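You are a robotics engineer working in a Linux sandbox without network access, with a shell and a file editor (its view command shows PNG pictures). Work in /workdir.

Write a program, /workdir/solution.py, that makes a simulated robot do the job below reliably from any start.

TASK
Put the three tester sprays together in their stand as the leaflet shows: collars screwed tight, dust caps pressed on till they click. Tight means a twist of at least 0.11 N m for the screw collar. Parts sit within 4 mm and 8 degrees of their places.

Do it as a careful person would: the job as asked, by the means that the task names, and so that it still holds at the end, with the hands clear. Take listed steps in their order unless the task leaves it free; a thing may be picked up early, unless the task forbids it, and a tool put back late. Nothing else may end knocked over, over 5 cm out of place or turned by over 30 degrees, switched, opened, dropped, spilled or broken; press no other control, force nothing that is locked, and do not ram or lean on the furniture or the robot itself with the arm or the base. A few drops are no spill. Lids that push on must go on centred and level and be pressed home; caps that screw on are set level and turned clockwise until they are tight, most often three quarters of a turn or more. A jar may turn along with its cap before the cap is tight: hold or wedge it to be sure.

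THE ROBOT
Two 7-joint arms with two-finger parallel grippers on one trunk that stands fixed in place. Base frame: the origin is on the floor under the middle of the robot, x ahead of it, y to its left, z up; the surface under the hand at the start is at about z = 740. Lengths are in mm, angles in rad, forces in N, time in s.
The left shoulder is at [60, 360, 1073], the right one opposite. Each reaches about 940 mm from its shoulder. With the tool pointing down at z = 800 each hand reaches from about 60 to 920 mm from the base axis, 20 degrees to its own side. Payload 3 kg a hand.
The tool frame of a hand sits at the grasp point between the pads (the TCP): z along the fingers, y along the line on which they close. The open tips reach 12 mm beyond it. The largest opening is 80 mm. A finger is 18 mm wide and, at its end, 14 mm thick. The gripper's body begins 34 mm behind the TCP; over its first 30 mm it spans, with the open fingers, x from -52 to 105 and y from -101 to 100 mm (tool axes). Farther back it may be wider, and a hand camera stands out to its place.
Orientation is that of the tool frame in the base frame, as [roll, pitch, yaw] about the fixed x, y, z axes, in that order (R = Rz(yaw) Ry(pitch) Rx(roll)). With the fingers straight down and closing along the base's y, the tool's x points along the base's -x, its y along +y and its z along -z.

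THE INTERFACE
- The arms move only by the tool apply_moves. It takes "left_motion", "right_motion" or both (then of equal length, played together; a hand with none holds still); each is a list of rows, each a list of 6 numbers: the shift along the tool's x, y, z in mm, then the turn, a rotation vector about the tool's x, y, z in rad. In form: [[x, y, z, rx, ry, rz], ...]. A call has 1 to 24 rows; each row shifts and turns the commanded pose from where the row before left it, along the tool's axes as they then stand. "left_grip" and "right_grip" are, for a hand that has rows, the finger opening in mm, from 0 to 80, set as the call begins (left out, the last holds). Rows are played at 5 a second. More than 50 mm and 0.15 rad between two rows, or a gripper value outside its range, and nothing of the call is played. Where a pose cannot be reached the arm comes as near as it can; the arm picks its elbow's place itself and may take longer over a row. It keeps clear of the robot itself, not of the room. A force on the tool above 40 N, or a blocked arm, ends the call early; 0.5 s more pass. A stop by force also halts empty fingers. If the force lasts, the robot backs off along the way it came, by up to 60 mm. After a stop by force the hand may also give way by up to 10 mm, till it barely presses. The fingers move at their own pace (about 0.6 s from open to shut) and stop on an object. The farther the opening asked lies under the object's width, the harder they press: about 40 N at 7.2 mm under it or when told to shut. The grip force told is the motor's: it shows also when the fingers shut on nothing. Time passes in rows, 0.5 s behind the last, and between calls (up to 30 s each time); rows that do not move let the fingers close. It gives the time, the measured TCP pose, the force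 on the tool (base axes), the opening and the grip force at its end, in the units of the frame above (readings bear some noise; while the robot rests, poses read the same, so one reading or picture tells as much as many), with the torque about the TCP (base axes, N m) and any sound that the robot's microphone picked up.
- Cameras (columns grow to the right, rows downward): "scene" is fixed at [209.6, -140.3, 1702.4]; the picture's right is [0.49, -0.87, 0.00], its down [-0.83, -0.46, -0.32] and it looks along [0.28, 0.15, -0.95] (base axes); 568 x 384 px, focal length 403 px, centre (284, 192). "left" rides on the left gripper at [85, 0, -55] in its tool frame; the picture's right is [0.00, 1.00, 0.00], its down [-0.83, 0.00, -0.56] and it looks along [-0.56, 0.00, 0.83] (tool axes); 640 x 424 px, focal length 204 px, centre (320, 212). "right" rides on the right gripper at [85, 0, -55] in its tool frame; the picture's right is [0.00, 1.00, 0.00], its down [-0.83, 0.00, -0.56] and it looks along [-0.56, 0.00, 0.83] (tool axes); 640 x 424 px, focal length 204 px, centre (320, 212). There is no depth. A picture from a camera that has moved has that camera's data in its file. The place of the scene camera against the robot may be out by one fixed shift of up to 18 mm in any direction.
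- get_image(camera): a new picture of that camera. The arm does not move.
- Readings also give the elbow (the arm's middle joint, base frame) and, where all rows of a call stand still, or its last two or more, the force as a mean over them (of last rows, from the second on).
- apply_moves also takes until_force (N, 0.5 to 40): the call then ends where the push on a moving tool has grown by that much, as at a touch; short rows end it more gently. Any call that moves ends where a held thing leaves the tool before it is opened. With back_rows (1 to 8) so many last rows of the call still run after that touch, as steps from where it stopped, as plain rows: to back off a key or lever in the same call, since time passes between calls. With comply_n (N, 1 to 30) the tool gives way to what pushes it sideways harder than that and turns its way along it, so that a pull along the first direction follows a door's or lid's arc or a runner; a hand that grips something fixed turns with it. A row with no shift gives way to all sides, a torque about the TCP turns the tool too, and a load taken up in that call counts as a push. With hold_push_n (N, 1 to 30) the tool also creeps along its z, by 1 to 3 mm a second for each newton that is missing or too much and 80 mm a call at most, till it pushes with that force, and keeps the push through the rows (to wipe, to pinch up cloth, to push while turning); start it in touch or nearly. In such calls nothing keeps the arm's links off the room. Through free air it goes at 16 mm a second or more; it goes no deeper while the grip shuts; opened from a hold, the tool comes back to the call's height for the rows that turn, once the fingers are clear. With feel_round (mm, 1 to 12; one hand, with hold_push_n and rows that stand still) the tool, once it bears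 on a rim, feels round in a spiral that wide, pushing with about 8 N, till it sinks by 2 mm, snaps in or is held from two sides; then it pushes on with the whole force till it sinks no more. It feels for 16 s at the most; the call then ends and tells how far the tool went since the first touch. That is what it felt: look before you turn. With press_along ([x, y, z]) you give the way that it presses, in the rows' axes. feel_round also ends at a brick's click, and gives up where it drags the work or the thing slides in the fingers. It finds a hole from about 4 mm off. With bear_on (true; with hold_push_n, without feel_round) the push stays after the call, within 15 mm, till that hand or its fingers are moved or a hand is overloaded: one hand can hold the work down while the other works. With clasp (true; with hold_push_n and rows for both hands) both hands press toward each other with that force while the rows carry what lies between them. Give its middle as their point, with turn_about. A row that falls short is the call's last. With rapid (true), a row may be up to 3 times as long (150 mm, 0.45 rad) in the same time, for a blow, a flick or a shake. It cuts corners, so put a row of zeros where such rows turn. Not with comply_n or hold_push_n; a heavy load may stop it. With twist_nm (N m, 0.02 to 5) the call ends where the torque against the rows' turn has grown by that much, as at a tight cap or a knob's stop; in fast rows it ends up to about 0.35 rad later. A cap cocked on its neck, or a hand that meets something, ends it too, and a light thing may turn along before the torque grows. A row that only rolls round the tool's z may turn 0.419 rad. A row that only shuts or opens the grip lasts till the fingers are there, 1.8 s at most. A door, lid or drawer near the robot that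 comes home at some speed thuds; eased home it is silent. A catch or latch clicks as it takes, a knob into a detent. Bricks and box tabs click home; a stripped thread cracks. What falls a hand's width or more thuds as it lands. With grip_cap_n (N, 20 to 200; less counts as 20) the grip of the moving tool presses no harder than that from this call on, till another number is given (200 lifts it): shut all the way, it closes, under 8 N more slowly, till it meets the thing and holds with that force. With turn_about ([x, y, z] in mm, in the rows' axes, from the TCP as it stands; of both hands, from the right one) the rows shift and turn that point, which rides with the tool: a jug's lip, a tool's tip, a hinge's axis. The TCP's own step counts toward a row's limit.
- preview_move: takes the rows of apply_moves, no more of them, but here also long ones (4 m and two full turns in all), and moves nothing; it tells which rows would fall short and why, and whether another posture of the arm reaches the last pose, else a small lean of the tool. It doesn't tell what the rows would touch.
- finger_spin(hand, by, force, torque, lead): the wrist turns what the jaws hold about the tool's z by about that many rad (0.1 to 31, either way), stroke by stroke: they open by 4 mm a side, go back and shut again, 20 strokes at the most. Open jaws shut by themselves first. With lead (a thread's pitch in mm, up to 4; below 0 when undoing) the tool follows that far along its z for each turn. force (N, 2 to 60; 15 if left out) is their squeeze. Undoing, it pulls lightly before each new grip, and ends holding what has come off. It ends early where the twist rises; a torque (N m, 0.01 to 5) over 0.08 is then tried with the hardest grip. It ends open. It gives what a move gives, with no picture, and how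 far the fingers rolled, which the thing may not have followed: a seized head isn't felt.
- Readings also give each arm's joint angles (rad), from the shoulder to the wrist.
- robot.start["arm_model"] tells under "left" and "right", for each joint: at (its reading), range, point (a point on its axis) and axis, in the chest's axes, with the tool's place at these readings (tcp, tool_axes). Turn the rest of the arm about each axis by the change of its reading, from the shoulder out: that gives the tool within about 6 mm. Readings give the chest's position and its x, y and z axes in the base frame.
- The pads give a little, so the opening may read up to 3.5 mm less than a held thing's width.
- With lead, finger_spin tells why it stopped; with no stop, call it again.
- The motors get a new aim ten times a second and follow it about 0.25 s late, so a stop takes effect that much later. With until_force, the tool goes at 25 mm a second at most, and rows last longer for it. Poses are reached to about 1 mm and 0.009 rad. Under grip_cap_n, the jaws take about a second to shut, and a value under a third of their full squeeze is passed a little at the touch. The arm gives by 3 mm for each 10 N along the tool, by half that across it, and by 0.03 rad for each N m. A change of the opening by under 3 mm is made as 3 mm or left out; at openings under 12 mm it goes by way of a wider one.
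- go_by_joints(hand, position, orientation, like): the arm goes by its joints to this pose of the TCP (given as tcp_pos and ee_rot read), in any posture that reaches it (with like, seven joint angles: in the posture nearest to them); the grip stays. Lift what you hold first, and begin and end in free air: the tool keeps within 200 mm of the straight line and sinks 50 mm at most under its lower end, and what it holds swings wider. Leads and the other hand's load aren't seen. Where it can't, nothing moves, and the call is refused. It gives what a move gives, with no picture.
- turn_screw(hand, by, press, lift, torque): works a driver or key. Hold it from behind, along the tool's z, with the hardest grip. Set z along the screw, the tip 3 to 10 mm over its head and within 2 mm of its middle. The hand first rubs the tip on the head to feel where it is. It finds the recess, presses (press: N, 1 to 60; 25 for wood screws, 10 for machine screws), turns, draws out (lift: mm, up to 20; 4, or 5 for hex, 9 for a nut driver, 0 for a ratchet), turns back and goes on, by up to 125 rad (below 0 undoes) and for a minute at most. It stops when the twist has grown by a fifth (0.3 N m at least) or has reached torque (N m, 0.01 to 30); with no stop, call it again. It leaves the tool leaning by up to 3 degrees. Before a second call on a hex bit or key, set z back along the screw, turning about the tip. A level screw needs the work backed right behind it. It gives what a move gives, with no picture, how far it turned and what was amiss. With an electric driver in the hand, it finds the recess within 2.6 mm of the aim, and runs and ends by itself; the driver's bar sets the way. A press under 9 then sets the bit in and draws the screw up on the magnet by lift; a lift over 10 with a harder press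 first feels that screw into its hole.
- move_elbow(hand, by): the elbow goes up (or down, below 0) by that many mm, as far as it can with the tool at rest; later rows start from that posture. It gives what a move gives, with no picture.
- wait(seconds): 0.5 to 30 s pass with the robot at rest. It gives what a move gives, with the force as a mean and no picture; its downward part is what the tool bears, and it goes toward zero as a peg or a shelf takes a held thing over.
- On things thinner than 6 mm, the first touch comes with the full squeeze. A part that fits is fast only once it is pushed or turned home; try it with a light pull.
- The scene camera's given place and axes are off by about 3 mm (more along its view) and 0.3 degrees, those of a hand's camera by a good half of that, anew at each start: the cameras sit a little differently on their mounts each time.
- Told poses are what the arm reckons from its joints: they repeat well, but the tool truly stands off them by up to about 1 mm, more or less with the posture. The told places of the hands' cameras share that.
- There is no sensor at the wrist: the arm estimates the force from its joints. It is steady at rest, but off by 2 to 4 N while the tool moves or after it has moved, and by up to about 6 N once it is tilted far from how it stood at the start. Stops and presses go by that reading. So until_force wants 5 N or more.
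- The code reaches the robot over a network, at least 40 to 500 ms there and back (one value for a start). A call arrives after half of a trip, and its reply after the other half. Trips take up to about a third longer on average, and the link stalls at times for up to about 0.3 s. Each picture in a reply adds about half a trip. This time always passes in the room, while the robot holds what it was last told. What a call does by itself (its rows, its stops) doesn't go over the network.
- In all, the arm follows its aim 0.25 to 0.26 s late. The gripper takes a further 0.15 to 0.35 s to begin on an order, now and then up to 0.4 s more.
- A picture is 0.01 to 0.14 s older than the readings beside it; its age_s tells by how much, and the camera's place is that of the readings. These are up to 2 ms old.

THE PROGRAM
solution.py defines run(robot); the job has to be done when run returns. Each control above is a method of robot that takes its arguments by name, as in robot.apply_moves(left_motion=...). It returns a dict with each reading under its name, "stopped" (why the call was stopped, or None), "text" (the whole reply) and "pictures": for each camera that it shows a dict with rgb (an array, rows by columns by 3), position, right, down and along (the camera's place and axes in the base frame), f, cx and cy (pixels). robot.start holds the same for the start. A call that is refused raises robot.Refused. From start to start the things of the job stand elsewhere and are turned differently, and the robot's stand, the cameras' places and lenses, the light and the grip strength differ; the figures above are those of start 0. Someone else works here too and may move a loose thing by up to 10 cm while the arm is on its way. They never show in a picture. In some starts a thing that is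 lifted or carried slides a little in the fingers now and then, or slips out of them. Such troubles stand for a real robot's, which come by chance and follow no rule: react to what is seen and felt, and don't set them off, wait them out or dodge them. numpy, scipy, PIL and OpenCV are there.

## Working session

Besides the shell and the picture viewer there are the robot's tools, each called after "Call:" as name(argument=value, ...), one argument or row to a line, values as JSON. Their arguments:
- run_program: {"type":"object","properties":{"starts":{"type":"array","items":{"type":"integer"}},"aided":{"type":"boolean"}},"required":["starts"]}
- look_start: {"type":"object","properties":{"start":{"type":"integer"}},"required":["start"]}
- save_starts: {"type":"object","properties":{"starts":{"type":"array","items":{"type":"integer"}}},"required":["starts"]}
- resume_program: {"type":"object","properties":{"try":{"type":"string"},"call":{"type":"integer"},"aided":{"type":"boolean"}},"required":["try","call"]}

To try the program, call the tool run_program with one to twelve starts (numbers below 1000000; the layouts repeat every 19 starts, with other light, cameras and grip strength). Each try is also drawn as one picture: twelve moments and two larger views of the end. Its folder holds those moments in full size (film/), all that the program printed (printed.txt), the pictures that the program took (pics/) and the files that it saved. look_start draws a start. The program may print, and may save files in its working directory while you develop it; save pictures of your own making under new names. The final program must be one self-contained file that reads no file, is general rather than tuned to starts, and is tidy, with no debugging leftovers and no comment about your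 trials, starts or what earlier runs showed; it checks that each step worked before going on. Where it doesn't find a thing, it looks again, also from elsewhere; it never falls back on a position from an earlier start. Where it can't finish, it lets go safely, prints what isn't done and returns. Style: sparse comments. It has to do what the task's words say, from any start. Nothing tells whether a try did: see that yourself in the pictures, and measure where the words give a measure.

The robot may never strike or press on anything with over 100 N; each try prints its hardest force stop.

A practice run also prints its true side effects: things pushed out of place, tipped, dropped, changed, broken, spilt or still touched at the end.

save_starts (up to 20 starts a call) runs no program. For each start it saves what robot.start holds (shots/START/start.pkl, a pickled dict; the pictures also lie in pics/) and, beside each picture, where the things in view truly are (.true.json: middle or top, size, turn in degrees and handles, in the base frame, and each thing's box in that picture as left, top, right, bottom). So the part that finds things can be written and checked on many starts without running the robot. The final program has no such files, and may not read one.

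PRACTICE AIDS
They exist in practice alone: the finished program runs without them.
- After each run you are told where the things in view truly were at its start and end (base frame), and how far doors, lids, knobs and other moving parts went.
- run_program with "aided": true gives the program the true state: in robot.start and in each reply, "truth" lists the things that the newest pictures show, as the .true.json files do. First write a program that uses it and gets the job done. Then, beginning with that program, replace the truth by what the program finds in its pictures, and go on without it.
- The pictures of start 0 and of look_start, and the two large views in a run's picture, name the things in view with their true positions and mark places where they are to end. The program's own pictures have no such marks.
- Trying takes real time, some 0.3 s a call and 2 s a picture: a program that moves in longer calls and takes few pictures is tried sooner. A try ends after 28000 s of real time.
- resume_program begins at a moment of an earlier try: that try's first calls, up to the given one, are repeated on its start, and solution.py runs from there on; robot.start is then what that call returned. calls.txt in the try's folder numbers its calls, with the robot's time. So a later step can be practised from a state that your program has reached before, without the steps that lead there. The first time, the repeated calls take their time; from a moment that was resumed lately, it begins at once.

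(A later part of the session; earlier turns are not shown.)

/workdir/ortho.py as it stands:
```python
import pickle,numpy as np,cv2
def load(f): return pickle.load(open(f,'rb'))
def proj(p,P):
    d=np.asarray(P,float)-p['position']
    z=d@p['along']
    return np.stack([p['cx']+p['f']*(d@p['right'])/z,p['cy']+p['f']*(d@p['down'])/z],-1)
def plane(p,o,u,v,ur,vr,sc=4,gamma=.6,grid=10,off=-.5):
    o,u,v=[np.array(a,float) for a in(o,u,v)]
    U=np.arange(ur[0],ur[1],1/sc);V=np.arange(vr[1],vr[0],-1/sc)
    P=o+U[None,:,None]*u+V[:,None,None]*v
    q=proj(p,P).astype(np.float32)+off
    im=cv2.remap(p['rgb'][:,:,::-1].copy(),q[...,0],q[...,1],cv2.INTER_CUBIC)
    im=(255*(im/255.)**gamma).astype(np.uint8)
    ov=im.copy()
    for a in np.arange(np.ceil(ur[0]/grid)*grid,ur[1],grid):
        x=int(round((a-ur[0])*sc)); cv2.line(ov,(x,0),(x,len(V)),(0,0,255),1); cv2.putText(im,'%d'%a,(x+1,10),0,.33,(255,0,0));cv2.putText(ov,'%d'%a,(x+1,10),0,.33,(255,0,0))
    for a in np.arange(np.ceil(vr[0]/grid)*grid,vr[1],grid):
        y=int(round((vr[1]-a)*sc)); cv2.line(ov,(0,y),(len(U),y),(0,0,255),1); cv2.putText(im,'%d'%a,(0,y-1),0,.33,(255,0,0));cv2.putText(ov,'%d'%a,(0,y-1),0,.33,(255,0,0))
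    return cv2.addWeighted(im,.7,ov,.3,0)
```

Call:
run_program(
  starts=[10,11,12,13,14,15,16,17,18],
  aided=true,
)

```text
start 10: the program ran to its end; ended at 68 s after 32 calls; force stops 0; side effects: none; picture: runs/014_start10/film.png
truly, at the start (base frame, mm): tester stand middle [604.0, -31.0, 758.0], turned -91.0 degrees; purple spray bottle middle [729.0, -30.0, 799.0], turned 178.0 degrees; mist pump middle [599.0, 187.0, 823.0], turned -89.0 degrees; green spray bottle middle [710.0, -153.0, 799.0], turned 97.0 degrees; mist pump middle [647.0, 188.0, 823.0], turned -89.0 degrees; orange spray bottle middle [421.0, 77.0, 799.0], turned -146.0 degrees; mist pump middle [695.0, 189.0, 823.0], turned -89.0 degrees; tester sign middle [507.0, 18.0, 767.0], turned -92.0 degrees; screw collar middle [452.0, 147.0, 752.0], turned -76.0 degrees; dust cap middle [763.0, -209.0, 756.0], turned -165.0 degrees; screw collar middle [494.0, 222.0, 752.0], turned 61.0 degrees; dust cap middle [435.0, -43.0, 756.0], turned -134.0 degrees; screw collar middle [434.0, -122.0, 752.0], turned 170.0 degrees; dust cap middle [503.0, -205.0, 756.0], turned -105.0 degrees; pump holder middle [647.0, 188.0, 801.0], turned -89.0 degrees; laundry bar carton middle [459.0, 315.0, 749.0], turned -90.0 degrees
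truly, at the end (base frame, mm): tester stand middle [604.0, -31.0, 758.0], turned -91.0 degrees; purple spray bottle middle [729.0, -30.0, 799.0], turned 178.0 degrees; mist pump middle [599.0, 187.0, 823.0], turned -89.0 degrees; green spray bottle middle [710.0, -153.0, 799.0], turned 97.0 degrees; mist pump middle [647.0, 188.0, 823.0], turned -89.0 degrees; orange spray bottle middle [421.0, 77.0, 799.0], turned -146.0 degrees; mist pump middle [695.0, 189.0, 823.0], turned -89.0 degrees; tester sign middle [507.0, 18.0, 767.0], turned -92.0 degrees; screw collar middle [452.0, 147.0, 752.0], turned -76.0 degrees; dust cap middle [763.0, -209.0, 756.0], turned -165.0 degrees; screw collar middle [494.0, 222.0, 752.0], turned 61.0 degrees; dust cap middle [435.0, -43.0, 756.0], turned -134.0 degrees; screw collar middle [434.0, -122.0, 752.0], turned 170.0 degrees; dust cap middle [503.0, -205.0, 756.0], turned -105.0 degrees; green mailer front wall middle [425.0, 595.0, 741.0], turned to 0.0 degrees (shut 90.0, open 0.0); green mailer right front ear middle [426.0, 492.0, 741.0], turned to -0.0 degrees (shut 90.0, open 0.0)
truly, parts that move: green mailer front wall turns from 90 (shut) to 0 (open) degrees: 0 at the start, 0 to 0 on the way, 0 at the end; green mailer right front ear turns from 90 (shut) to 0 (open) degrees: -0 at the start, -0 to -0 on the way, -0 at the end

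start 11: the program ran to its end; ended at 60 s after 32 calls; force stops 0; side effects: none; picture: runs/014_start11/film.png
truly, at the start (base frame, mm): tester stand middle [789.0, 71.0, 758.0], turned 81.0 degrees; purple spray bottle middle [739.0, -144.0, 799.0], turned 133.0 degrees; mist pump middle [739.0, 265.0, 823.0], turned -77.0 degrees; green spray bottle middle [865.0, -132.0, 799.0], turned -27.0 degrees; mist pump middle [786.0, 275.0, 823.0], turned -77.0 degrees; orange spray bottle middle [618.0, -130.0, 799.0], turned 93.0 degrees; mist pump middle [832.0, 286.0, 823.0], turned -77.0 degrees; tester sign middle [678.0, 68.0, 767.0], turned -78.0 degrees; screw collar middle [640.0, 305.0, 752.0], turned 72.0 degrees; dust cap middle [537.0, 287.0, 756.0], turned 32.0 degrees; screw collar middle [571.0, -38.0, 752.0], turned 4.0 degrees; dust cap middle [543.0, 58.0, 756.0], turned 153.0 degrees; screw collar middle [591.0, 153.0, 752.0], turned -1.0 degrees; dust cap middle [601.0, 84.0, 756.0], turned 173.0 degrees; laundry bar carton middle [609.0, 365.0, 749.0], turned -90.0 degrees; pump holder middle [786.0, 275.0, 801.0], turned -77.0 degrees
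truly, at the end (base frame, mm): tester stand middle [789.0, 71.0, 758.0], turned 81.0 degrees; purple spray bottle middle [739.0, -144.0, 799.0], turned 133.0 degrees; mist pump middle [739.0, 265.0, 823.0], turned -77.0 degrees; green spray bottle middle [865.0, -132.0, 799.0], turned -27.0 degrees; mist pump middle [786.0, 275.0, 823.0], turned -77.0 degrees; orange spray bottle middle [618.0, -130.0, 799.0], turned 93.0 degrees; mist pump middle [832.0, 286.0, 823.0], turned -77.0 degrees; tester sign middle [678.0, 68.0, 767.0], turned -78.0 degrees; screw collar middle [640.0, 305.0, 752.0], turned 72.0 degrees; dust cap middle [537.0, 287.0, 756.0], turned 32.0 degrees; screw collar middle [571.0, -38.0, 752.0], turned 4.0 degrees; dust cap middle [543.0, 58.0, 756.0], turned 153.0 degrees; screw collar middle [591.0, 153.0, 752.0], turned -1.0 degrees; dust cap middle [601.0, 84.0, 756.0], turned 173.0 degrees; green mailer right front ear middle [576.0, 542.0, 741.0], turned to -0.0 degrees (shut 90.0, open 0.0); green mailer front wall middle [575.0, 645.0, 741.0], turned to 0.0 degrees (shut 90.0, open 0.0)
truly, parts that move: green mailer right front ear turns from 90 (shut) to 0 (open) degrees: -0 at the start, -0 to -0 on the way, -0 at the end; green mailer front wall turns from 90 (shut) to 0 (open) degrees: 0 at the start, 0 to 0 on the way, 0 at the end

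start 12: the program ran to its end; ended at 57 s after 32 calls; force stops 0; side effects: none; picture: runs/014_start12/film.png
truly, at the start (base frame, mm): tester stand middle [610.0, -129.0, 758.0], turned -98.0 degrees; purple spray bottle middle [742.0, -312.0, 799.0], turned 46.0 degrees; mist pump middle [576.0, 129.0, 823.0], turned -110.0 degrees; green spray bottle middle [708.0, -43.0, 799.0], turned 88.0 degrees; mist pump middle [621.0, 112.0, 823.0], turned -110.0 degrees; orange spray bottle middle [644.0, -313.0, 799.0], turned -111.0 degrees; mist pump middle [666.0, 96.0, 823.0], turned -110.0 degrees; tester sign middle [489.0, -31.0, 767.0], turned -98.0 degrees; screw collar middle [503.0, -262.0, 752.0], turned -117.0 degrees; dust cap middle [458.0, 96.0, 756.0], turned 158.0 degrees; screw collar middle [390.0, -290.0, 752.0], turned 146.0 degrees; dust cap middle [388.0, 6.0, 756.0], turned 141.0 degrees; screw collar middle [496.0, -157.0, 752.0], turned 66.0 degrees; dust cap middle [423.0, -95.0, 756.0], turned -17.0 degrees; pump holder middle [621.0, 112.0, 801.0], turned -110.0 degrees; cistern blocks carton middle [599.0, 215.0, 749.0], turned -90.0 degrees
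truly, at the end (base frame, mm): tester stand middle [610.0, -129.0, 758.0], turned -98.0 degrees; purple spray bottle middle [742.0, -312.0, 799.0], turned 46.0 degrees; mist pump middle [576.0, 129.0, 823.0], turned -110.0 degrees; green spray bottle middle [708.0, -43.0, 799.0], turned 88.0 degrees; mist pump middle [621.0, 112.0, 823.0], turned -110.0 degrees; orange spray bottle middle [644.0, -313.0, 799.0], turned -111.0 degrees; mist pump middle [666.0, 96.0, 823.0], turned -110.0 degrees; tester sign middle [489.0, -31.0, 767.0], turned -98.0 degrees; screw collar middle [503.0, -262.0, 752.0], turned -117.0 degrees; dust cap middle [458.0, 96.0, 756.0], turned 158.0 degrees; screw collar middle [390.0, -290.0, 752.0], turned 146.0 degrees; dust cap middle [388.0, 6.0, 756.0], turned 141.0 degrees; screw collar middle [496.0, -157.0, 752.0], turned 66.0 degrees; dust cap middle [423.0, -95.0, 756.0], turned -17.0 degrees; green mailer front wall middle [425.0, 495.0, 741.0], turned to 0.0 degrees (shut 90.0, open 0.0); green mailer left outer wall middle [509.0, 609.0, 741.0], turned to -0.0 degrees (shut 90.0, open 0.0)
truly, parts that move: green mailer left front ear turns from 90 (shut) to 0 (open) degrees: -0 at the start, -0 to -0 on the way, -0 at the end; green mailer front wall turns from 90 (shut) to 0 (open) degrees: 0 at the start, 0 to 0 on the way, 0 at the end; green mailer left outer wall turns from 90 (shut) to 0 (open) degrees: -0 at the start, -0 to -0 on the way, -0 at the end

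start 13: the program ran to its end; ended at 55 s after 32 calls; force stops 0; side effects: none; picture: runs/014_start13/film.png
truly, at the start (base frame, mm): tester stand middle [620.0, -102.0, 758.0], turned -96.0 degrees; purple spray bottle middle [456.0, -78.0, 799.0], turned -83.0 degrees; mist pump middle [568.0, 137.0, 823.0], turned -90.0 degrees; green spray bottle middle [400.0, -232.0, 799.0], turned -89.0 degrees; mist pump middle [616.0, 137.0, 823.0], turned -90.0 degrees; orange spray bottle middle [699.0, -281.0, 799.0], turned 75.0 degrees; mist pump middle [664.0, 138.0, 823.0], turned -90.0 degrees; tester sign middle [519.0, -90.0, 767.0], turned -93.0 degrees; screw collar middle [559.0, 58.0, 752.0], turned 161.0 degrees; dust cap middle [465.0, -266.0, 756.0], turned -32.0 degrees; screw collar middle [382.0, -134.0, 752.0], turned 132.0 degrees; dust cap middle [448.0, 149.0, 756.0], turned 86.0 degrees; screw collar middle [481.0, 89.0, 752.0], turned 120.0 degrees; dust cap middle [599.0, -318.0, 756.0], turned -124.0 degrees; pump holder middle [616.0, 137.0, 801.0], turned -90.0 degrees; cistern blocks carton middle [599.0, 215.0, 749.0], turned -90.0 degrees
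truly, at the end (base frame, mm): tester stand middle [620.0, -102.0, 758.0], turned -96.0 degrees; purple spray bottle middle [456.0, -78.0, 799.0], turned -83.0 degrees; mist pump middle [568.0, 137.0, 823.0], turned -90.0 degrees; green spray bottle middle [400.0, -232.0, 799.0], turned -89.0 degrees; mist pump middle [616.0, 137.0, 823.0], turned -90.0 degrees; orange spray bottle middle [699.0, -281.0, 799.0], turned 75.0 degrees; mist pump middle [664.0, 138.0, 823.0], turned -90.0 degrees; tester sign middle [519.0, -90.0, 767.0], turned -93.0 degrees; screw collar middle [559.0, 58.0, 752.0], turned 161.0 degrees; dust cap middle [465.0, -266.0, 756.0], turned -32.0 degrees; screw collar middle [382.0, -134.0, 752.0], turned 132.0 degrees; dust cap middle [448.0, 149.0, 756.0], turned 86.0 degrees; screw collar middle [481.0, 89.0, 752.0], turned 120.0 degrees; dust cap middle [599.0, -318.0, 756.0], turned -124.0 degrees; green mailer left front ear middle [426.0, 598.0, 741.0], turned to -0.0 degrees (shut 90.0, open 0.0); green mailer front wall middle [425.0, 495.0, 741.0], turned to 0.0 degrees (shut 90.0, open 0.0)
truly, parts that move: green mailer left front ear turns from 90 (shut) to 0 (open) degrees: -0 at the start, -0 to -0 on the way, -0 at the end; green mailer front wall turns from 90 (shut) to 0 (open) degrees: 0 at the start, 0 to 0 on the way, 0 at the end

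start 14: the program ran to its end; ended at 60 s after 32 calls; force stops 0; side effects: none; picture: runs/014_start14/film.png
truly, at the start (base frame, mm): tester stand middle [655.0, -66.0, 758.0], turned -91.0 degrees; purple spray bottle middle [537.0, -273.0, 799.0], turned 116.0 degrees; mist pump middle [628.0, 105.0, 823.0], turned -85.0 degrees; green spray bottle middle [795.0, -299.0, 799.0], turned -144.0 degrees; mist pump middle [676.0, 109.0, 823.0], turned -85.0 degrees; orange spray bottle middle [487.0, -177.0, 799.0], turned 130.0 degrees; mist pump middle [724.0, 113.0, 823.0], turned -85.0 degrees; tester sign middle [527.0, -26.0, 767.0], turned -98.0 degrees; screw collar middle [771.0, 15.0, 752.0], turned 43.0 degrees; dust cap middle [626.0, -272.0, 756.0], turned 106.0 degrees; screw collar middle [553.0, 104.0, 752.0], turned -24.0 degrees; dust cap middle [564.0, -177.0, 756.0], turned 123.0 degrees; screw collar middle [630.0, 207.0, 752.0], turned -85.0 degrees; dust cap middle [432.0, -245.0, 756.0], turned -141.0 degrees; pump holder middle [676.0, 109.0, 801.0], turned -85.0 degrees; cistern blocks carton middle [649.0, 265.0, 749.0], turned -90.0 degrees
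truly, at the end (base frame, mm): tester stand middle [655.0, -66.0, 758.0], turned -91.0 degrees; purple spray bottle middle [537.0, -273.0, 799.0], turned 116.0 degrees; mist pump middle [628.0, 105.0, 823.0], turned -85.0 degrees; green spray bottle middle [795.0, -299.0, 799.0], turned -144.0 degrees; mist pump middle [676.0, 109.0, 823.0], turned -85.0 degrees; orange spray bottle middle [487.0, -177.0, 799.0], turned 130.0 degrees; mist pump middle [724.0, 113.0, 823.0], turned -85.0 degrees; tester sign middle [527.0, -26.0, 767.0], turned -98.0 degrees; screw collar middle [771.0, 15.0, 752.0], turned 43.0 degrees; dust cap middle [626.0, -272.0, 756.0], turned 106.0 degrees; screw collar middle [553.0, 104.0, 752.0], turned -24.0 degrees; dust cap middle [564.0, -177.0, 756.0], turned 123.0 degrees; screw collar middle [630.0, 207.0, 752.0], turned -85.0 degrees; dust cap middle [432.0, -245.0, 756.0], turned -141.0 degrees; green mailer front wall middle [475.0, 545.0, 741.0], turned to 0.0 degrees (shut 90.0, open 0.0); green mailer left front ear middle [476.0, 648.0, 741.0], turned to -0.0 degrees (shut 90.0, open 0.0)
truly, parts that move: green mailer front wall turns from 90 (shut) to 0 (open) degrees: 0 at the start, 0 to 0 on the way, 0 at the end; green mailer left front ear turns from 90 (shut) to 0 (open) degrees: -0 at the start, -0 to -0 on the way, -0 at the end

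start 15: the program ran to its end; ended at 57 s after 32 calls; force stops 0; side effects: none; picture: runs/014_start15/film.png
truly, at the start (base frame, mm): tester stand middle [556.0, -46.0, 758.0], turned -89.0 degrees; purple spray bottle middle [670.0, -170.0, 799.0], turned -162.0 degrees; mist pump middle [549.0, 164.0, 823.0], turned -105.0 degrees; green spray bottle middle [599.0, -279.0, 799.0], turned 108.0 degrees; mist pump middle [595.0, 152.0, 823.0], turned -105.0 degrees; orange spray bottle middle [460.0, -207.0, 799.0], turned 69.0 degrees; mist pump middle [642.0, 140.0, 823.0], turned -105.0 degrees; tester sign middle [466.0, -14.0, 767.0], turned -86.0 degrees; screw collar middle [328.0, -80.0, 752.0], turned -18.0 degrees; dust cap middle [375.0, -13.0, 756.0], turned 40.0 degrees; screw collar middle [390.0, -206.0, 752.0], turned 139.0 degrees; dust cap middle [508.0, -274.0, 756.0], turned -38.0 degrees; screw collar middle [417.0, 106.0, 752.0], turned 37.0 degrees; dust cap middle [450.0, -292.0, 756.0], turned -24.0 degrees; pump holder middle [595.0, 152.0, 801.0], turned -105.0 degrees; cistern blocks carton middle [549.0, 265.0, 749.0], turned -90.0 degrees
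truly, at the end (base frame, mm): tester stand middle [556.0, -46.0, 758.0], turned -89.0 degrees; purple spray bottle middle [670.0, -170.0, 799.0], turned -162.0 degrees; mist pump middle [549.0, 164.0, 823.0], turned -105.0 degrees; green spray bottle middle [599.0, -279.0, 799.0], turned 108.0 degrees; mist pump middle [595.0, 152.0, 823.0], turned -105.0 degrees; orange spray bottle middle [460.0, -207.0, 799.0], turned 69.0 degrees; mist pump middle [642.0, 140.0, 823.0], turned -105.0 degrees; tester sign middle [466.0, -14.0, 767.0], turned -86.0 degrees; screw collar middle [328.0, -80.0, 752.0], turned -18.0 degrees; dust cap middle [375.0, -13.0, 756.0], turned 40.0 degrees; screw collar middle [390.0, -206.0, 752.0], turned 139.0 degrees; dust cap middle [508.0, -274.0, 756.0], turned -38.0 degrees; screw collar middle [417.0, 106.0, 752.0], turned 37.0 degrees; dust cap middle [450.0, -292.0, 756.0], turned -24.0 degrees; green mailer front wall middle [375.0, 545.0, 741.0], turned to 0.0 degrees (shut 90.0, open 0.0); green mailer left front ear middle [376.0, 648.0, 741.0], turned to -0.0 degrees (shut 90.0, open 0.0)
truly, parts that move: green mailer front wall turns from 90 (shut) to 0 (open) degrees: 0 at the start, 0 to 0 on the way, 0 at the end; green mailer left front ear turns from 90 (shut) to 0 (open) degrees: -0 at the start, -0 to -0 on the way, -0 at the end

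start 16: the program ran to its end; ended at 54 s after 32 calls; force stops 0; side effects: none; picture: runs/014_start16/film.png
truly, at the start (base frame, mm): tester stand middle [699.0, 102.0, 758.0], turned -87.0 degrees; purple spray bottle middle [536.0, -99.0, 799.0], turned 85.0 degrees; mist pump middle [646.0, 319.0, 823.0], turned -86.0 degrees; green spray bottle middle [725.0, -114.0, 799.0], turned -76.0 degrees; mist pump middle [694.0, 322.0, 823.0], turned -86.0 degrees; orange spray bottle middle [648.0, -106.0, 799.0], turned 169.0 degrees; mist pump middle [742.0, 326.0, 823.0], turned -86.0 degrees; tester sign middle [577.0, 129.0, 767.0], turned -64.0 degrees; screw collar middle [565.0, 284.0, 752.0], turned 48.0 degrees; dust cap middle [793.0, -106.0, 756.0], turned -26.0 degrees; screw collar middle [819.0, 42.0, 752.0], turned 30.0 degrees; dust cap middle [483.0, -122.0, 756.0], turned -22.0 degrees; screw collar middle [802.0, 187.0, 752.0], turned -113.0 degrees; dust cap middle [499.0, 133.0, 756.0], turned -162.0 degrees; laundry bar carton middle [559.0, 415.0, 749.0], turned -90.0 degrees; pump holder middle [694.0, 322.0, 801.0], turned -86.0 degrees
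truly, at the end (base frame, mm): tester stand middle [699.0, 102.0, 758.0], turned -87.0 degrees; purple spray bottle middle [536.0, -99.0, 799.0], turned 85.0 degrees; mist pump middle [646.0, 319.0, 823.0], turned -86.0 degrees; green spray bottle middle [725.0, -114.0, 799.0], turned -76.0 degrees; mist pump middle [694.0, 322.0, 823.0], turned -86.0 degrees; orange spray bottle middle [648.0, -106.0, 799.0], turned 169.0 degrees; mist pump middle [742.0, 326.0, 823.0], turned -86.0 degrees; tester sign middle [577.0, 129.0, 767.0], turned -64.0 degrees; screw collar middle [565.0, 284.0, 752.0], turned 48.0 degrees; dust cap middle [793.0, -106.0, 756.0], turned -26.0 degrees; screw collar middle [819.0, 42.0, 752.0], turned 30.0 degrees; dust cap middle [483.0, -122.0, 756.0], turned -22.0 degrees; screw collar middle [802.0, 187.0, 752.0], turned -113.0 degrees; dust cap middle [499.0, 133.0, 756.0], turned -162.0 degrees; green mailer right front ear middle [526.0, 592.0, 741.0], turned to -0.0 degrees (shut 90.0, open 0.0); green mailer front wall middle [525.0, 695.0, 741.0], turned to 0.0 degrees (shut 90.0, open 0.0)
truly, parts that move: green mailer right front ear turns from 90 (shut) to 0 (open) degrees: -0 at the start, -0 to -0 on the way, -0 at the end; green mailer front wall turns from 90 (shut) to 0 (open) degrees: 0 at the start, 0 to 0 on the way, 0 at the end

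start 17: the program ran to its end; ended at 55 s after 32 calls; force stops 0; side effects: none; picture: runs/014_start17/film.png
truly, at the start (base frame, mm): tester stand middle [725.0, 23.0, 758.0], turned -89.0 degrees; purple spray bottle middle [649.0, -252.0, 799.0], turned 168.0 degrees; mist pump middle [671.0, 192.0, 823.0], turned -90.0 degrees; green spray bottle middle [670.0, -157.0, 799.0], turned -20.0 degrees; mist pump middle [719.0, 192.0, 823.0], turned -90.0 degrees; orange spray bottle middle [514.0, -49.0, 799.0], turned 1.0 degrees; mist pump middle [767.0, 192.0, 823.0], turned -90.0 degrees; tester sign middle [612.0, -5.0, 767.0], turned -99.0 degrees; screw collar middle [572.0, 151.0, 752.0], turned 51.0 degrees; dust cap middle [840.0, 183.0, 756.0], turned 170.0 degrees; screw collar middle [592.0, 239.0, 752.0], turned -147.0 degrees; dust cap middle [541.0, -128.0, 756.0], turned -104.0 degrees; screw collar middle [840.0, 8.0, 752.0], turned -133.0 degrees; dust cap middle [516.0, -187.0, 756.0], turned -172.0 degrees; laundry bar carton middle [559.0, 315.0, 749.0], turned -90.0 degrees; green mailer right inner wall middle [609.0, 414.0, 741.0], turned to 0.0 degrees (shut 90.0, open 0.0)
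truly, at the end (base frame, mm): tester stand middle [725.0, 23.0, 758.0], turned -89.0 degrees; purple spray bottle middle [649.0, -252.0, 799.0], turned 168.0 degrees; mist pump middle [671.0, 192.0, 823.0], turned -90.0 degrees; green spray bottle middle [670.0, -157.0, 799.0], turned -20.0 degrees; mist pump middle [719.0, 192.0, 823.0], turned -90.0 degrees; orange spray bottle middle [514.0, -49.0, 799.0], turned 1.0 degrees; mist pump middle [767.0, 192.0, 823.0], turned -90.0 degrees; tester sign middle [612.0, -5.0, 767.0], turned -99.0 degrees; screw collar middle [572.0, 151.0, 752.0], turned 51.0 degrees; dust cap middle [840.0, 183.0, 756.0], turned 170.0 degrees; screw collar middle [592.0, 239.0, 752.0], turned -147.0 degrees; dust cap middle [541.0, -128.0, 756.0], turned -104.0 degrees; screw collar middle [840.0, 8.0, 752.0], turned -133.0 degrees; dust cap middle [516.0, -187.0, 756.0], turned -172.0 degrees; green mailer front wall middle [525.0, 595.0, 741.0], turned to 0.0 degrees (shut 90.0, open 0.0); green mailer right front ear middle [526.0, 492.0, 741.0], turned to -0.0 degrees (shut 90.0, open 0.0)
truly, parts that move: green mailer right inner wall turns from 90 (shut) to 0 (open) degrees: 0 at the start, 0 to 0 on the way, 0 at the end; green mailer front wall turns from 90 (shut) to 0 (open) degrees: 0 at the start, 0 to 0 on the way, 0 at the end; green mailer right front ear turns from 90 (shut) to 0 (open) degrees: -0 at the start, -0 to -0 on the way, -0 at the end

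start 18: the program ran to its end; ended at 62 s after 32 calls; force stops 0; side effects: none; picture: runs/014_start18/film.png
truly, at the start (base frame, mm): tester stand middle [628.0, -12.0, 758.0], turned -87.0 degrees; purple spray bottle middle [496.0, -229.0, 799.0], turned -103.0 degrees; mist pump middle [564.0, 183.0, 823.0], turned -92.0 degrees; green spray bottle middle [681.0, -197.0, 799.0], turned -93.0 degrees; mist pump middle [612.0, 181.0, 823.0], turned -92.0 degrees; orange spray bottle middle [429.0, -160.0, 799.0], turned -81.0 degrees; mist pump middle [660.0, 179.0, 823.0], turned -92.0 degrees; tester sign middle [520.0, 33.0, 767.0], turned -89.0 degrees; screw collar middle [475.0, 224.0, 752.0], turned -106.0 degrees; dust cap middle [420.0, 204.0, 756.0], turned -123.0 degrees; screw collar middle [459.0, -77.0, 752.0], turned -153.0 degrees; dust cap middle [461.0, 100.0, 756.0], turned -113.0 degrees; screw collar middle [419.0, 6.0, 752.0], turned -66.0 degrees; dust cap middle [396.0, 87.0, 756.0], turned 117.0 degrees; pump holder middle [612.0, 181.0, 801.0], turned -92.0 degrees; cistern blocks carton middle [599.0, 315.0, 749.0], turned -90.0 degrees
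truly, at the end (base frame, mm): tester stand middle [628.0, -12.0, 758.0], turned -87.0 degrees; purple spray bottle middle [496.0, -229.0, 799.0], turned -103.0 degrees; mist pump middle [564.0, 183.0, 823.0], turned -92.0 degrees; green spray bottle middle [681.0, -197.0, 799.0], turned -93.0 degrees; mist pump middle [612.0, 181.0, 823.0], turned -92.0 degrees; orange spray bottle middle [429.0, -160.0, 799.0], turned -81.0 degrees; mist pump middle [660.0, 179.0, 823.0], turned -92.0 degrees; tester sign middle [520.0, 33.0, 767.0], turned -89.0 degrees; screw collar middle [475.0, 224.0, 752.0], turned -106.0 degrees; dust cap middle [420.0, 204.0, 756.0], turned -123.0 degrees; screw collar middle [459.0, -77.0, 752.0], turned -153.0 degrees; dust cap middle [461.0, 100.0, 756.0], turned -113.0 degrees; screw collar middle [419.0, 6.0, 752.0], turned -66.0 degrees; dust cap middle [396.0, 87.0, 756.0], turned 117.0 degrees; green mailer front wall middle [425.0, 595.0, 741.0], turned to 0.0 degrees (shut 90.0, open 0.0); green mailer right front ear middle [426.0, 492.0, 741.0], turned to -0.0 degrees (shut 90.0, open 0.0)
truly, parts that move: green mailer front wall turns from 90 (shut) to 0 (open) degrees: 0 at the start, 0 to 0 on the way, 0 at the end; green mailer right front ear turns from 90 (shut) to 0 (open) degrees: -0 at the start, -0 to -0 on the way, -0 at the end
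```

```bash
cd /workdir; mkdir -p src; cat > data.py <<'E'
import pickle,glob,json,numpy as np
def folder(s): return f'runs/{"013" if s<10 else "014"}_start{s}'
def pic(s,name): return pickle.load(open(f'{folder(s)}/{name}.pkl','rb'))
_T={}
def truth(s):
    if s in _T: return _T[s]
    th={}
    for f in glob.glob(folder(s)+'/*.pkl'):
        for t in pickle.load(open(f,'rb'))['truth'] or []:
            if 'size' in t: th[(t['name'],tuple(t['centre']))]=t
    for c in ['scene','left','right']:
        for t in json.load(open(f'shots/{s}/pics/000_{c}.true.json'))['things']:
            if 'size' in t: th.setdefault((t['name'],tuple(t['centre'])),t)
    _T[s]=list(th.values()); return _T[s]
def named(s,n): return [t for t in truth(s) if n in t['name']]
E
python - <<'E'
from data import *
from ortho import proj
import cv2
for s in range(19):
    st=named(s,'stand')[0]
    print(s,st['centre'][:2],[(t['name'][:6],t['centre'][:2],t['size'],t['yaw']) for t in named(s,'leaflet')+named(s,'sign holder')])
print({t['name']:t['size'] for s in range(19) for t in truth(s) if 'mailer' not in t['name']})
E
```

```text
0 [631.0, 16.0] [('tester', [840.0, 43.0], [420.0, 193.0, 265.0], -84.0), ('sign h', [446.0, 23.0], [40.0, 120.0, 18.0], -6.0)]
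1 [717.0, -26.0] [('sign h', [606.0, -22.0], [40.0, 120.0, 18.0], -10.0)]
2 [655.0, -72.0] [('tester', [946.0, -89.0], [420.0, 193.0, 265.0], -80.0), ('sign h', [522.0, -18.0], [40.0, 120.0, 18.0], -2.0)]
3 [702.0, 2.0] [('sign h', [571.0, -36.0], [40.0, 120.0, 18.0], -22.0)]
4 [682.0, -91.0] [('sign h', [536.0, -34.0], [40.0, 120.0, 18.0], -23.0)]
5 [554.0, -9.0] [('tester', [857.0, 27.0], [420.0, 193.0, 265.0], -83.0), ('sign h', [442.0, 38.0], [40.0, 120.0, 18.0], 12.0)]
6 [602.0, 125.0] [('tester', [874.0, 48.0], [420.0, 193.0, 265.0], -92.0), ('sign h', [481.0, 107.0], [40.0, 120.0, 18.0], 1.0)]
7 [669.0, 115.0] [('sign h', [555.0, 111.0], [40.0, 120.0, 18.0], -5.0)]
8 [662.0, -88.0] [('tester', [907.0, -49.0], [420.0, 193.0, 265.0], -91.0), ('sign h', [548.0, -70.0], [40.0, 120.0, 18.0], -24.0)]
9 [699.0, 9.0] [('sign h', [576.0, -45.0], [40.0, 120.0, 18.0], -18.0)]
10 [604.0, -31.0] [('tester', [888.0, 56.0], [420.0, 193.0, 265.0], -94.0), ('sign h', [507.0, 18.0], [40.0, 120.0, 18.0], -2.0)]
11 [789.0, 71.0] [('sign h', [678.0, 68.0], [40.0, 120.0, 18.0], 12.0)]
12 [610.0, -129.0] [('tester', [870.0, -30.0], [420.0, 193.0, 265.0], -85.0), ('sign h', [489.0, -31.0], [40.0, 120.0, 18.0], -8.0)]
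13 [620.0, -102.0] [('tester', [889.0, -109.0], [420.0, 193.0, 265.0], -99.0), ('sign h', [519.0, -90.0], [40.0, 120.0, 18.0], -3.0)]
14 [655.0, -66.0] [('sign h', [527.0, -26.0], [40.0, 120.0, 18.0], -8.0)]
15 [556.0, -46.0] [('tester', [833.0, -20.0], [420.0, 193.0, 265.0], -84.0), ('sign h', [466.0, -14.0], [40.0, 120.0, 18.0], 4.0)]
16 [699.0, 102.0] [('sign h', [577.0, 129.0], [40.0, 120.0, 18.0], 26.0)]
17 [725.0, 23.0] [('sign h', [612.0, -5.0], [40.0, 120.0, 18.0], -9.0)]
18 [628.0, -12.0] [('tester', [834.0, -46.0], [420.0, 193.0, 265.0], -92.0), ('sign h', [520.0, 33.0], [40.0, 120.0, 18.0], 1.0)]
{'tester stand': [230.0, 95.0, 36.0], 'purple spray bottle': [50.0, 36.0, 118.0], 'mist pump': [23.0, 23.0, 138.0], 'green spray bottle': [50.0, 36.0, 118.0], 'orange spray bottle': [50.0, 36.0, 118.0], 'tester sign': [180.0, 4.0, 34.0], 'screw collar': [32.0, 30.0, 24.0], 'dust cap': [28.0, 27.0, 32.0], 'pump holder': [60.0, 160.0, 122.0], 'laundry bar carton': [52.0, 88.0, 18.0], 'sign holder': [40.0, 120.0, 18.0], 'tester spray leaflet': [420.0, 193.0, 265.0], 'cistern blocks carton': [50.0, 80.0, 18.0], 'thumb nut': [26.0, 26.0, 15.0]}
```

```bash
cd /workdir; cat > cs.py <<'E'
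from data import *
from ortho import proj
import cv2, collections
S=collections.defaultdict(list)
def loc(t,u,v,z):
    a=np.radians(t['yaw']); return np.array([t['centre'][0]+u*np.cos(a)-v*np.sin(a),t['centre'][1]+u*np.sin(a)+v*np.cos(a),z])
for s in range(19):
  for h in('left','right'):
    for n in('s1','s2','c0'):
        p=pic(s,h+'_'+n); im=p['rgb'].astype(float)
        def add(k,P):
            q=proj(p,P)
            if (P-p['position'])@p['along']>30 and 2<q[0]<637 and 2<q[1]<262: S[k].append(im[int(q[1]),int(q[0])])
        for t in p['truth']:
            nm=t['name']
            if 'bottle' in nm:
                for z in(750,835,830): add(nm[:6],loc(t,0,0,z))
            if nm=='dust cap':
                for z in(750,770): add('cap',loc(t,0,0,z))
            if nm=='screw collar':
                for z in(745,756): add('collar',loc(t,0,0,z))
            if nm=='mist pump':
                for z in(872,890): add('pump',loc(t,0,0,z))
            if nm=='tester sign':
                for u in(-80,80): add('sign',loc(t,u,0,783))
            if nm=='pump holder':
                for v in(-72,-24,24,72): add('wood',loc(t,0,v,862))
            if nm=='tester stand':
                for u in(-104,104): add('plate',loc(t,u,-28,750))
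                for u in(-50,0,50): add('strip',loc(t,u,-45,750))
                for u in(-135,135): add('table',loc(t,u,-40,740))
                for u in(-76,0,76): add('wall',loc(t,u,-7.5,775))
for k,v in S.items():
    v=np.array(v)+1; l=np.log(v)
    a=l[:,0]-l[:,1]; b=l[:,1]-l[:,2]; m=v.max(1)
    f=lambda x:np.round(np.percentile(x,[10,25,50,75,90]),2).tolist()
    print(f'{k:7s}',len(v),'r/g',f(a),'g/b',f(b),'max',f(m))
E
python cs.py
```

```text
plate   225 r/g [-0.08, -0.06, -0.04, -0.02, 0.0] g/b [-0.07, -0.03, -0.01, 0.01, 0.03] max [92.6, 126.0, 166.0, 198.0, 223.0]
strip   342 r/g [0.05, 0.08, 0.1, 0.13, 0.16] g/b [0.43, 0.6, 0.84, 1.05, 1.27] max [149.0, 168.0, 182.0, 194.0, 206.0]
table   218 r/g [0.17, 0.21, 0.25, 0.3, 0.33] g/b [0.14, 0.2, 0.27, 0.33, 0.38] max [70.4, 90.0, 104.0, 120.75, 133.3]
wall    340 r/g [-0.14, -0.1, -0.07, -0.05, -0.02] g/b [-0.13, -0.09, -0.05, -0.01, 0.01] max [23.9, 45.75, 70.0, 101.25, 128.0]
pump    298 r/g [-0.04, -0.03, -0.01, 0.01, 0.02] g/b [-0.01, 0.01, 0.03, 0.06, 0.08] max [134.7, 151.0, 174.0, 204.0, 218.3]
cap     388 r/g [-1.53, -1.37, -1.08, -0.71, -0.43] g/b [-0.13, -0.1, -0.07, -0.04, -0.01] max [53.7, 79.75, 153.0, 167.0, 186.0]
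wood    186 r/g [0.02, 0.12, 0.15, 0.18, 0.19] g/b [0.06, 0.27, 0.36, 0.4, 0.44] max [135.5, 146.25, 159.5, 175.0, 204.5]
purple  205 r/g [0.13, 0.21, 0.3, 0.41, 0.49] g/b [-0.84, -0.71, -0.63, -0.51, -0.34] max [44.4, 67.0, 95.0, 126.0, 155.0]
green   218 r/g [-0.86, -0.75, -0.67, -0.56, -0.44] g/b [0.27, 0.38, 0.51, 0.61, 0.69] max [59.1, 76.25, 99.5, 130.0, 154.6]
orange  181 r/g [0.32, 0.46, 0.57, 0.66, 0.77] g/b [0.45, 0.78, 1.08, 1.28, 1.4] max [86.0, 105.0, 132.0, 151.0, 180.0]
sign    192 r/g [0.08, 0.1, 0.12, 0.18, 0.26] g/b [0.7, 0.82, 0.97, 1.14, 1.49] max [110.0, 142.75, 181.0, 203.0, 216.9]
collar  427 r/g [-0.22, -0.11, -0.04, 0.0, 0.29] g/b [-0.41, -0.16, -0.04, 0.0, 0.22] max [2.0, 4.5, 13.0, 36.0, 71.0]
```

```bash
cd /workdir; cat > src/a_geometry.py <<'E'
"""Puts three tester sprays together in their stand: bottles, pumps, collars, caps, then the sign."""
import itertools
import math

import cv2
import numpy as np
from scipy.optimize import least_squares
from scipy.spatial import ConvexHull
from scipy.spatial.transform import Rotation

TABLE = 740.0
UP = np.array([0.0, 0.0, 1.0])


# ---------------------------------------------------------------- shapes

def spin(yaw):
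    c, s = math.cos(yaw), math.sin(yaw)
    return np.array([[c, -s, 0], [s, c, 0], [0, 0, 1.0]])


def turn(vector):
    return Rotation.from_rotvec(vector).as_matrix()


def wrap(angle, period=2 * math.pi):
    return (angle + period / 2) % period - period / 2


def norm(vector):
    return float(np.linalg.norm(vector))


class Solid:
    """A convex piece of one colour."""

    def __init__(self, points, tone):
        points = np.asarray(points, float)
        hull = ConvexHull(points)
        planes = np.unique(hull.equations.round(5), axis=0)
        self.points, self.tone = points[hull.vertices], tone
        self.normals, self.offsets = planes[:, :3], planes[:, 3]
        self.middle = self.points.mean(0)
        self.radius = np.linalg.norm(self.points - self.middle, axis=1).max()

    def distance(self, points):
        return (points @ self.normals.T + self.offsets).max(-1)

    def cuts(self, eye, ends):
        rate = (ends - eye) @ self.normals.T + 1e-12
        share = -(self.normals @ eye + self.offsets) / rate
        enter = np.where(rate < 0, share, 0).max(1).clip(min=0)
        return enter < np.where(rate > 0, share, 1).min(1).clip(max=1)


def block(xs, ys, zs, tone):
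    return Solid(list(itertools.product(xs, ys, zs)), tone)


def ring(radius, z, half=(0, 0), count=24):
    """A circle, or with half a rounded rectangle."""
    angles = (np.arange(count) + 0.5) * 2 * math.pi / count
    around = np.c_[np.cos(angles), np.sin(angles)]
    return np.c_[radius * around + np.sign(around) * half, np.full(count, float(z))]


def barrel(tone, *rings):
    return Solid(np.vstack([ring(*r) for r in rings]), tone)


def trough(x, y, inner, wall, zs):
    (a, b), (c, d) = (x - inner[0] / 2, x + inner[0] / 2), (y - inner[1] / 2, y + inner[1] / 2)
    long_sides = [block((a - wall, b + wall), ys, zs, 'black') for ys in ((c - wall, c), (d, d + wall))]
    return long_sides + [block(xs, (c, d), zs, 'black') for xs in ((a - wall, a), (b, b + wall))]


def bottle_shape(tone):
    return [barrel(tone, (8, 0, (16, 9)), (9, 2, (16, 9)), (9, 94, (16, 9)), (6, 101, (14, 7))),
            barrel(tone, (12.2, 101), (12.2, 118))]


COLOURS = ('purple', 'green', 'orange')
POCKETS = [np.array([x, 14.0, 10.0]) for x in (-76, 0, 76)]
SLOT = np.array([0, -27.5, 10.0])
RACK = [np.array([0, y, 14.0]) for y in (-48, 0, 48)]
SHAPES = {
    **{tone: bottle_shape(tone) for tone in COLOURS},
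    'pump': [barrel('white', (6.75, 110), (6.75, 138)), barrel('white', (11.5, 108), (11.5, 110)),
             barrel(None, (5.5, 82, (0, 0), 8), (5.5, 108, (0, 0), 8)),
             barrel(None, (2, 0, (0, 0), 8), (2, 82, (0, 0), 8))],
    'collar': [barrel('black', (15.5, 0), (15.5, 16)), barrel('black', (11, 16), (11, 24))],
    'cap': [barrel('teal', (13.5, 0), (13.5, 32))],
    'sign': [block((-90, 90), (-2, 2), (0, 34), 'yellow')],
    'stand': [block((-115, 115), (-47.5, 47.5), (0, 10), None),
              *[wall for x, y, _ in POCKETS for wall in trough(x, y, (53, 39), 3.2, (10, 36))],
              *trough(*SLOT[:2], (184, 6.3), 3.2, (10, 19))],
    'pump holder': [block((-30, 30), (-80, 80), (0, 8), None), block((-22, 22), (-80, 80), (114, 122), None),
                    block((-22, 22), (-80, -72), (8, 114), None), block((-22, 22), (72, 80), (8, 114), None)],
    'sign holder': [block((-60, 60), (-20, 20), (0, 10), None), block((-50, 50), (-8, 8), (10, 18), None)],
    'leaflet': [Solid([(x, y, z) for x in (-210, 210) for y, z in ((0, 0), (100, 265), (193, 0))], None)],
}


class Thing:
    """A shape at a place; its origin is the middle of its foot."""

    def __init__(self, kind, pos, yaw=0.0, solids=None, axes=None):
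        self.kind, self.pos = kind, np.array(pos, float)
        self.axes = spin(yaw) if axes is None else axes
        self.solids = solids or SHAPES[kind]
        self.seated = False

    @property
    def yaw(self):
        return math.atan2(self.axes[1, 0], self.axes[0, 0])

    def world(self, points):
        return np.asarray(points, float) @ self.axes.T + self.pos

    def local(self, points):
        return (np.asarray(points, float) - self.pos) @ self.axes

    def distance(self, points, reach=40.0):
        points = self.local(points)
        nearest = np.full(points.shape[:-1], reach)
        for solid in self.solids:
            near = ((points - solid.middle) ** 2).sum(-1) < (solid.radius + reach) ** 2
            if near.any():
                nearest[near] = np.minimum(nearest[near], solid.distance(points[near]))
        return nearest


def hand_shape(opening):
    """What the hand's own camera sees of it, in tool axes."""
    solids = [block((-20, 20), (-104, 104), (-110, -34), None)]
    for side in (-1, 1):
        def section(inner, outer, z):
            return [(x, side * (opening / 2 + y), z) for x in (-10.5, 10.5) for y in (inner, outer)]
        solids.append(Solid(section(-0.5, 15, 12.5) + section(-0.5, 15, -11), 'black'))
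        solids.append(Solid(section(3, 16, -10) + section(4, 28, -27) + section(0, 28, -36), None))
    return solids
E
cat > src/b_vision.py <<'E'


# ---------------------------------------------------------------- pictures

CONTRAST = {'purple': (0, -1, 1), 'green': (-0.7, 1, -0.3), 'orange': (1, 0, -1), 'teal': (-1, 0.5, 0.5),
            'yellow': (0.4, 0.6, -1), 'black': (-0.5, -0.3, -0.2), 'white': (0.2, 0.2, 0.6)}


def tones_of(rgb):
    red, green, blue = np.moveaxis(np.log(cv2.GaussianBlur(rgb, (0, 0), 0.6) + 6), -1, 0)
    a, b, light = red - green, green - blue, rgb.max(-1)
    brown = (a > 0.13) & (a < 0.42) & (b > 0.08) & (b < a + 0.17)
    level = np.median(light[brown]) if brown.sum() > 2000 else 110.0
    black = (light < 0.3 * level) | (light < 0.72 * level) & (abs(a + 0.03) < 0.13) & (abs(b) < 0.18)
    teal = (a < -0.35) & (b < 0.12) & (b > -0.22)
    tones = {'purple': (a > 0.05) & (b < -0.28) & (light > 0.2 * level), 'green': (a < -0.25) & (b > 0.15),
             'orange': (a > 0.33) & (b > 0.55), 'yellow': (a > -0.05) & (a < 0.3) & (b > 0.55 + a),
             'teal': teal, 'black': black & ~teal, 'table': brown & ~black,
             'wood': (a > 0.06) & (a < 0.5) & (b > a + 0.14) & (b < a + 0.55),
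             'white': (abs(a) < 0.11) & (abs(b - 0.02) < 0.14) & (light > 0.95 * level)}
    return {name: mask.astype(np.float32) for name, mask in tones.items()}


def sample(image, pixels):
    pixels = np.clip(pixels - 0.5, -9, 9999).astype(np.float32)
    return cv2.remap(image, pixels, None, cv2.INTER_LINEAR, borderValue=0)


class View:
    """A hand camera's picture; mount is that camera's correction (shift and turn, tool axes)."""

    def __init__(self, picture, pos, axes, opening, mount):
        self.rgb = np.asarray(picture['rgb'], np.float32)
        self.tones = tones_of(self.rgb)
        self.focal, self.centre = picture['f'], np.array([picture['cx'], picture['cy']], float)
        self.told_eye = np.array(picture['position'], float)
        self.told_axes = np.array([picture[k] for k in ('right', 'down', 'along')], float).T
        self.hand = Thing('hand', pos, solids=hand_shape(opening), axes=axes)
        self.remount(mount)
        self.open = np.ones(self.rgb.shape[:2], np.float32)
        self.open[self.cover([self.hand], grow=3)] = 0

    def remount(self, mount):
        self.eye = self.told_eye + self.hand.axes @ mount[:3]
        self.axes = turn(self.hand.axes @ mount[3:]) @ self.told_axes

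    def project(self, points):
        seen = (points - self.eye) @ self.axes
        depth = seen[..., 2:]
        return np.where(depth > 5, self.centre + self.focal * seen[..., :2] / depth.clip(min=5), -1e4)

    def ray(self, pixel):
        return self.axes @ np.append((pixel - self.centre) / self.focal, 1)

    def cover(self, things, grow=0, tone=None):
        mask = np.zeros(self.rgb.shape[:2], np.uint8)
        for thing in things:
            for solid in thing.solids:
                if tone is None or solid.tone == tone:
                    seen = (thing.world(solid.points) - self.eye) @ self.axes
                    if seen[:, 2].max() > 10:
                        pixels = self.centre - 0.5 + self.focal * seen[:, :2] / seen[:, 2:].clip(min=10)
                        hull = cv2.convexHull(np.round(pixels * 8).astype(np.int32))
                        cv2.fillConvexPoly(mask, hull, 1, shift=3)
        if grow:
            mask = cv2.dilate(mask, cv2.getStructuringElement(cv2.MORPH_ELLIPSE, (2 * grow + 1,) * 2))
        return mask > 0

    def outline(self, thing, others):
        """Points of the thing's silhouette that should show, with their outward normals in the picture."""
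        pieces = [(t, s) for t in [thing, self.hand, *[o for o in others if o is not thing]] for s in t.solids]
        found = []
        for solid in thing.solids:
            pixels = self.project(thing.world(solid.points))
            if solid.tone is None or pixels.min() < -3000:
                continue
            hull = cv2.convexHull(pixels.astype(np.float32), returnPoints=False)[:, 0]
            closed = np.append(hull, hull[0])
            steps = np.diff(pixels[closed], axis=0)
            run = np.append(0, np.cumsum(np.linalg.norm(steps, axis=1)))
            marks = np.arange(0.5, run[-1], max(1.5, run[-1] / 120))
            side = np.searchsorted(run, marks) - 1
            share = ((marks - run[side]) / np.diff(run)[side])[:, None]
            points = solid.points[closed[side]] * (1 - share) + solid.points[closed[side + 1]] * share
            normals = steps[side] @ [[0, -1], [1, 0]] / np.diff(run)[side, None]
            spots = thing.world(points)
            margin = normals @ self.axes[:, :2].T * ((spots - self.eye) @ self.axes[:, 2:] * 2.5 / self.focal)
            at = self.project(spots)
            shows = (at > 4).all(1) & (at < np.array(self.rgb.shape[1::-1]) - 4).all(1)
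            rays = spots - self.eye
            rays /= np.linalg.norm(rays, axis=1)[:, None]
            for owner, other in pieces:
                way = owner.world(other.middle) - self.eye
                if other is solid and owner is thing or \
                        not (way @ way - (rays @ way) ** 2 < (other.radius + 5) ** 2).any():
                    continue
                eye, outside = owner.local(self.eye), owner.local(spots + margin)
                beyond = eye + (outside - eye) * (4 if other.tone == solid.tone else 0.96)
                shows &= ~other.cuts(eye, beyond)
                if owner is not thing:
                    shows &= ~other.cuts(eye, eye + (owner.local(spots - margin) - eye) * 0.96)
            if shows.any():
                found.append((solid.tone, points[shows], normals[shows]))
        return found

    def edges(self, thing, others, reach):
        """Matches the outline with the picture: (points, normals, where the edges lie, share found)."""
        steps = np.arange(-reach - 2, reach + 2.1, 0.5)
        matched, total = [(np.zeros((0, 3)), np.zeros((0, 2)), np.zeros((0, 2)))], 0
        for tone, points, normals in self.outline(thing, others):
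            start = self.project(thing.world(points))
            path = start[:, None] + steps[:, None] * normals[:, None]
            level = cv2.GaussianBlur(sample(self.rgb, path) @ np.float32(CONTRAST[tone]), (5, 1), 1.0)
            inside = sample(self.tones[tone], path)
            fall = level[:, 3:-5] - level[:, 5:-3]
            fits = np.maximum(inside[:, :-8], inside[:, 2:-6]) * (1.2 - inside[:, 8:])
            peak = (fall >= level[:, 2:-6] - level[:, 4:-4]) & (fall > level[:, 4:-4] - level[:, 6:-2])
            merit = fall * fits * peak * np.exp(-0.5 * (steps[4:-4] / reach) ** 2)
            best, rows = merit.argmax(1) + 4, np.arange(len(points))
            before, top, after = (level[rows, best + k - 1] - level[rows, best + k + 1] for k in (-1, 0, 1))
            shift = steps[best] + 0.25 * (after - before) / np.maximum(2 * top - before - after, 1e-6)
            good = merit.max(1) > 2.5
            matched.append((points[good], normals[good], (start + shift[:, None] * normals)[good]))
            total += len(points)
        points, normals, pixels = (np.vstack(part) for part in zip(*matched))
        return points, normals, pixels, total


def misfit(view, thing, edges):
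    points, normals, pixels, _ = edges
    return ((view.project(thing.world(points)) - pixels) * normals).sum(1)


def fit(thing, views, others, moves, reaches=(7, 4, 2.5, 2.5), about=(0, 0, 0)):
    """Lays the thing's outline on the pictures. moves: rows of (shift, turn), each scaled to its likely size.

    Returns the number of outline points that match and their share of those that should."""
    moves = np.array(moves, float)
    axes, pivot = thing.axes, thing.world(about)
    amounts = np.zeros(len(moves))

    def put(amounts):
        move = amounts @ moves
        thing.axes = turn(move[3:]) @ axes
        thing.pos = pivot + move[:3] - thing.axes @ about

    def residuals(amounts):
        put(amounts)
        return np.concatenate([misfit(v, thing, e) for v, e in zip(views, edges)] + [amounts * 0.7])

    for reach in reaches:
        edges = [view.edges(thing, others, reach) for view in views]
        amounts = least_squares(residuals, amounts, loss='soft_l1' if reach > 3 else 'cauchy', f_scale=0.7,
                                max_nfev=15).x
        put(amounts)
    close = int((abs(residuals(amounts)[:-len(moves)]) < 1.2).sum())
    return close, close / max(1, sum(e[3] for e in edges))


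def shifts(*vectors):
    return [np.r_[v, 0, 0, 0] for v in vectors]


def turns(*vectors):
    return [np.r_[0, 0, 0, v] for v in vectors]


SLIDE = shifts((20, 0, 0), (0, 20, 0))
SWIVEL = SLIDE + turns((0, 0, 0.4))
E
cat > build.sh <<'E'
#!/bin/sh
cd /workdir; cat src/[a-y]_*.py > lib.py
E
chmod +x build.sh; ./build.sh
cat > tv.py <<'E'
from lib import *
from data import *
def mkview(p,mount=np.zeros(6),opening=80): return View(p,p['tcp'][0],p['tcp'][1],opening,mount)
KIND={'tester stand':'stand','mist pump':'pump','tester sign':'sign','screw collar':'collar','dust cap':'cap','pump holder':'pump holder','sign holder':'sign holder','tester spray leaflet':'leaflet'}
def things_of(tr):
    out=[]
    for t in tr:
        k=KIND.get(t['name']) or (t['name'].split()[0] if 'spray bottle' in t['name'] else None)
        if not k: continue
        th=Thing(k,[*t['centre'][:2],t['foot_top_z'][0]],math.radians(t['yaw']-(90 if k=='sign holder' else 0)))
        if k=='leaflet': th.pos=th.world([0,-96.5,0])
        out.append(th)
    return out
def overlay(v,things,sc=3,crop=None,wire=False,gamma=.7,edges=True,rot=True):
    im=(255*(v.rgb[:,:,::-1]/255)**gamma).astype(np.uint8)
    if crop is None: crop=(0,0,640,424)
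    x0,y0,x1,y1=[int(c) for c in crop]
    M=np.float32([[sc,0,(0.5-x0)*sc-.5],[0,sc,(0.5-y0)*sc-.5]])
    im=cv2.warpAffine(im,M,(int((x1-x0)*sc),int((y1-y0)*sc)),flags=cv2.INTER_CUBIC)
    P=lambda q:np.round(((q-[x0,y0])*sc-.5)*8).astype(np.int32)
    for t in things:
        for s in t.solids:
            if s.tone is None or wire:
                q=v.project(t.world(s.points))
                if q.min()>-3000: cv2.polylines(im,[cv2.convexHull(P(q))],True,(255,255,0),1,cv2.LINE_AA,3)
        if t.kind!='hand':
            for tone,pts,n in v.outline(t,things):
                for q in P(v.project(t.world(pts))): cv2.circle(im,tuple(q),6,(0,0,255),-1,cv2.LINE_AA,3)
    return np.ascontiguousarray(im[::-1,::-1]) if rot else im
def around(v,P,r):
    q=v.project(np.array(P,float)); r=np.broadcast_to(r,2); return (*(q-r).round(),*(q+r).round())
def tonemap(v):
    col={'table':(60,80,110),'wood':(120,180,200),'white':(255,255,255),'black':(0,0,0),'purple':(255,0,160),'green':(0,220,0),'orange':(0,120,255),'yellow':(0,255,255),'teal':(220,220,0)}
    im=np.full(v.rgb.shape,128,np.uint8)
    for k,c in col.items(): im[v.tones[k]>0]=c
    im[v.open==0]=(0,0,160)
    return im[::-1,::-1]
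def grid(ims,cols,out='v/a.png'):
    H=max(i.shape[0] for i in ims);W=max(i.shape[1] for i in ims)
    ims=[cv2.copyMakeBorder(np.ascontiguousarray(i),0,H-i.shape[0],0,W-i.shape[1],0) for i in ims]
    while len(ims)%cols: ims.append(ims[0]*0)
    cv2.imwrite(out,np.vstack([np.hstack(ims[i:i+cols]) for i in range(0,len(ims),cols)]))
E
python - <<'E'
from tv import *
grid([cv2.resize(tonemap(mkview(pic(s,n))),None,fx=.75,fy=.75,interpolation=cv2.INTER_AREA) for s,n in[(0,'left_s1'),(2,'right_s1'),(4,'left_s0'),(5,'left_s2'),(8,'right_c0'),(11,'left_s1')]],3)
v=mkview(pic(2,'right_c1')); 
grid([overlay(v,things_of(truth(2))+[v.hand],2)],1,'v/b.png')
E
```

```text
(no output)
```

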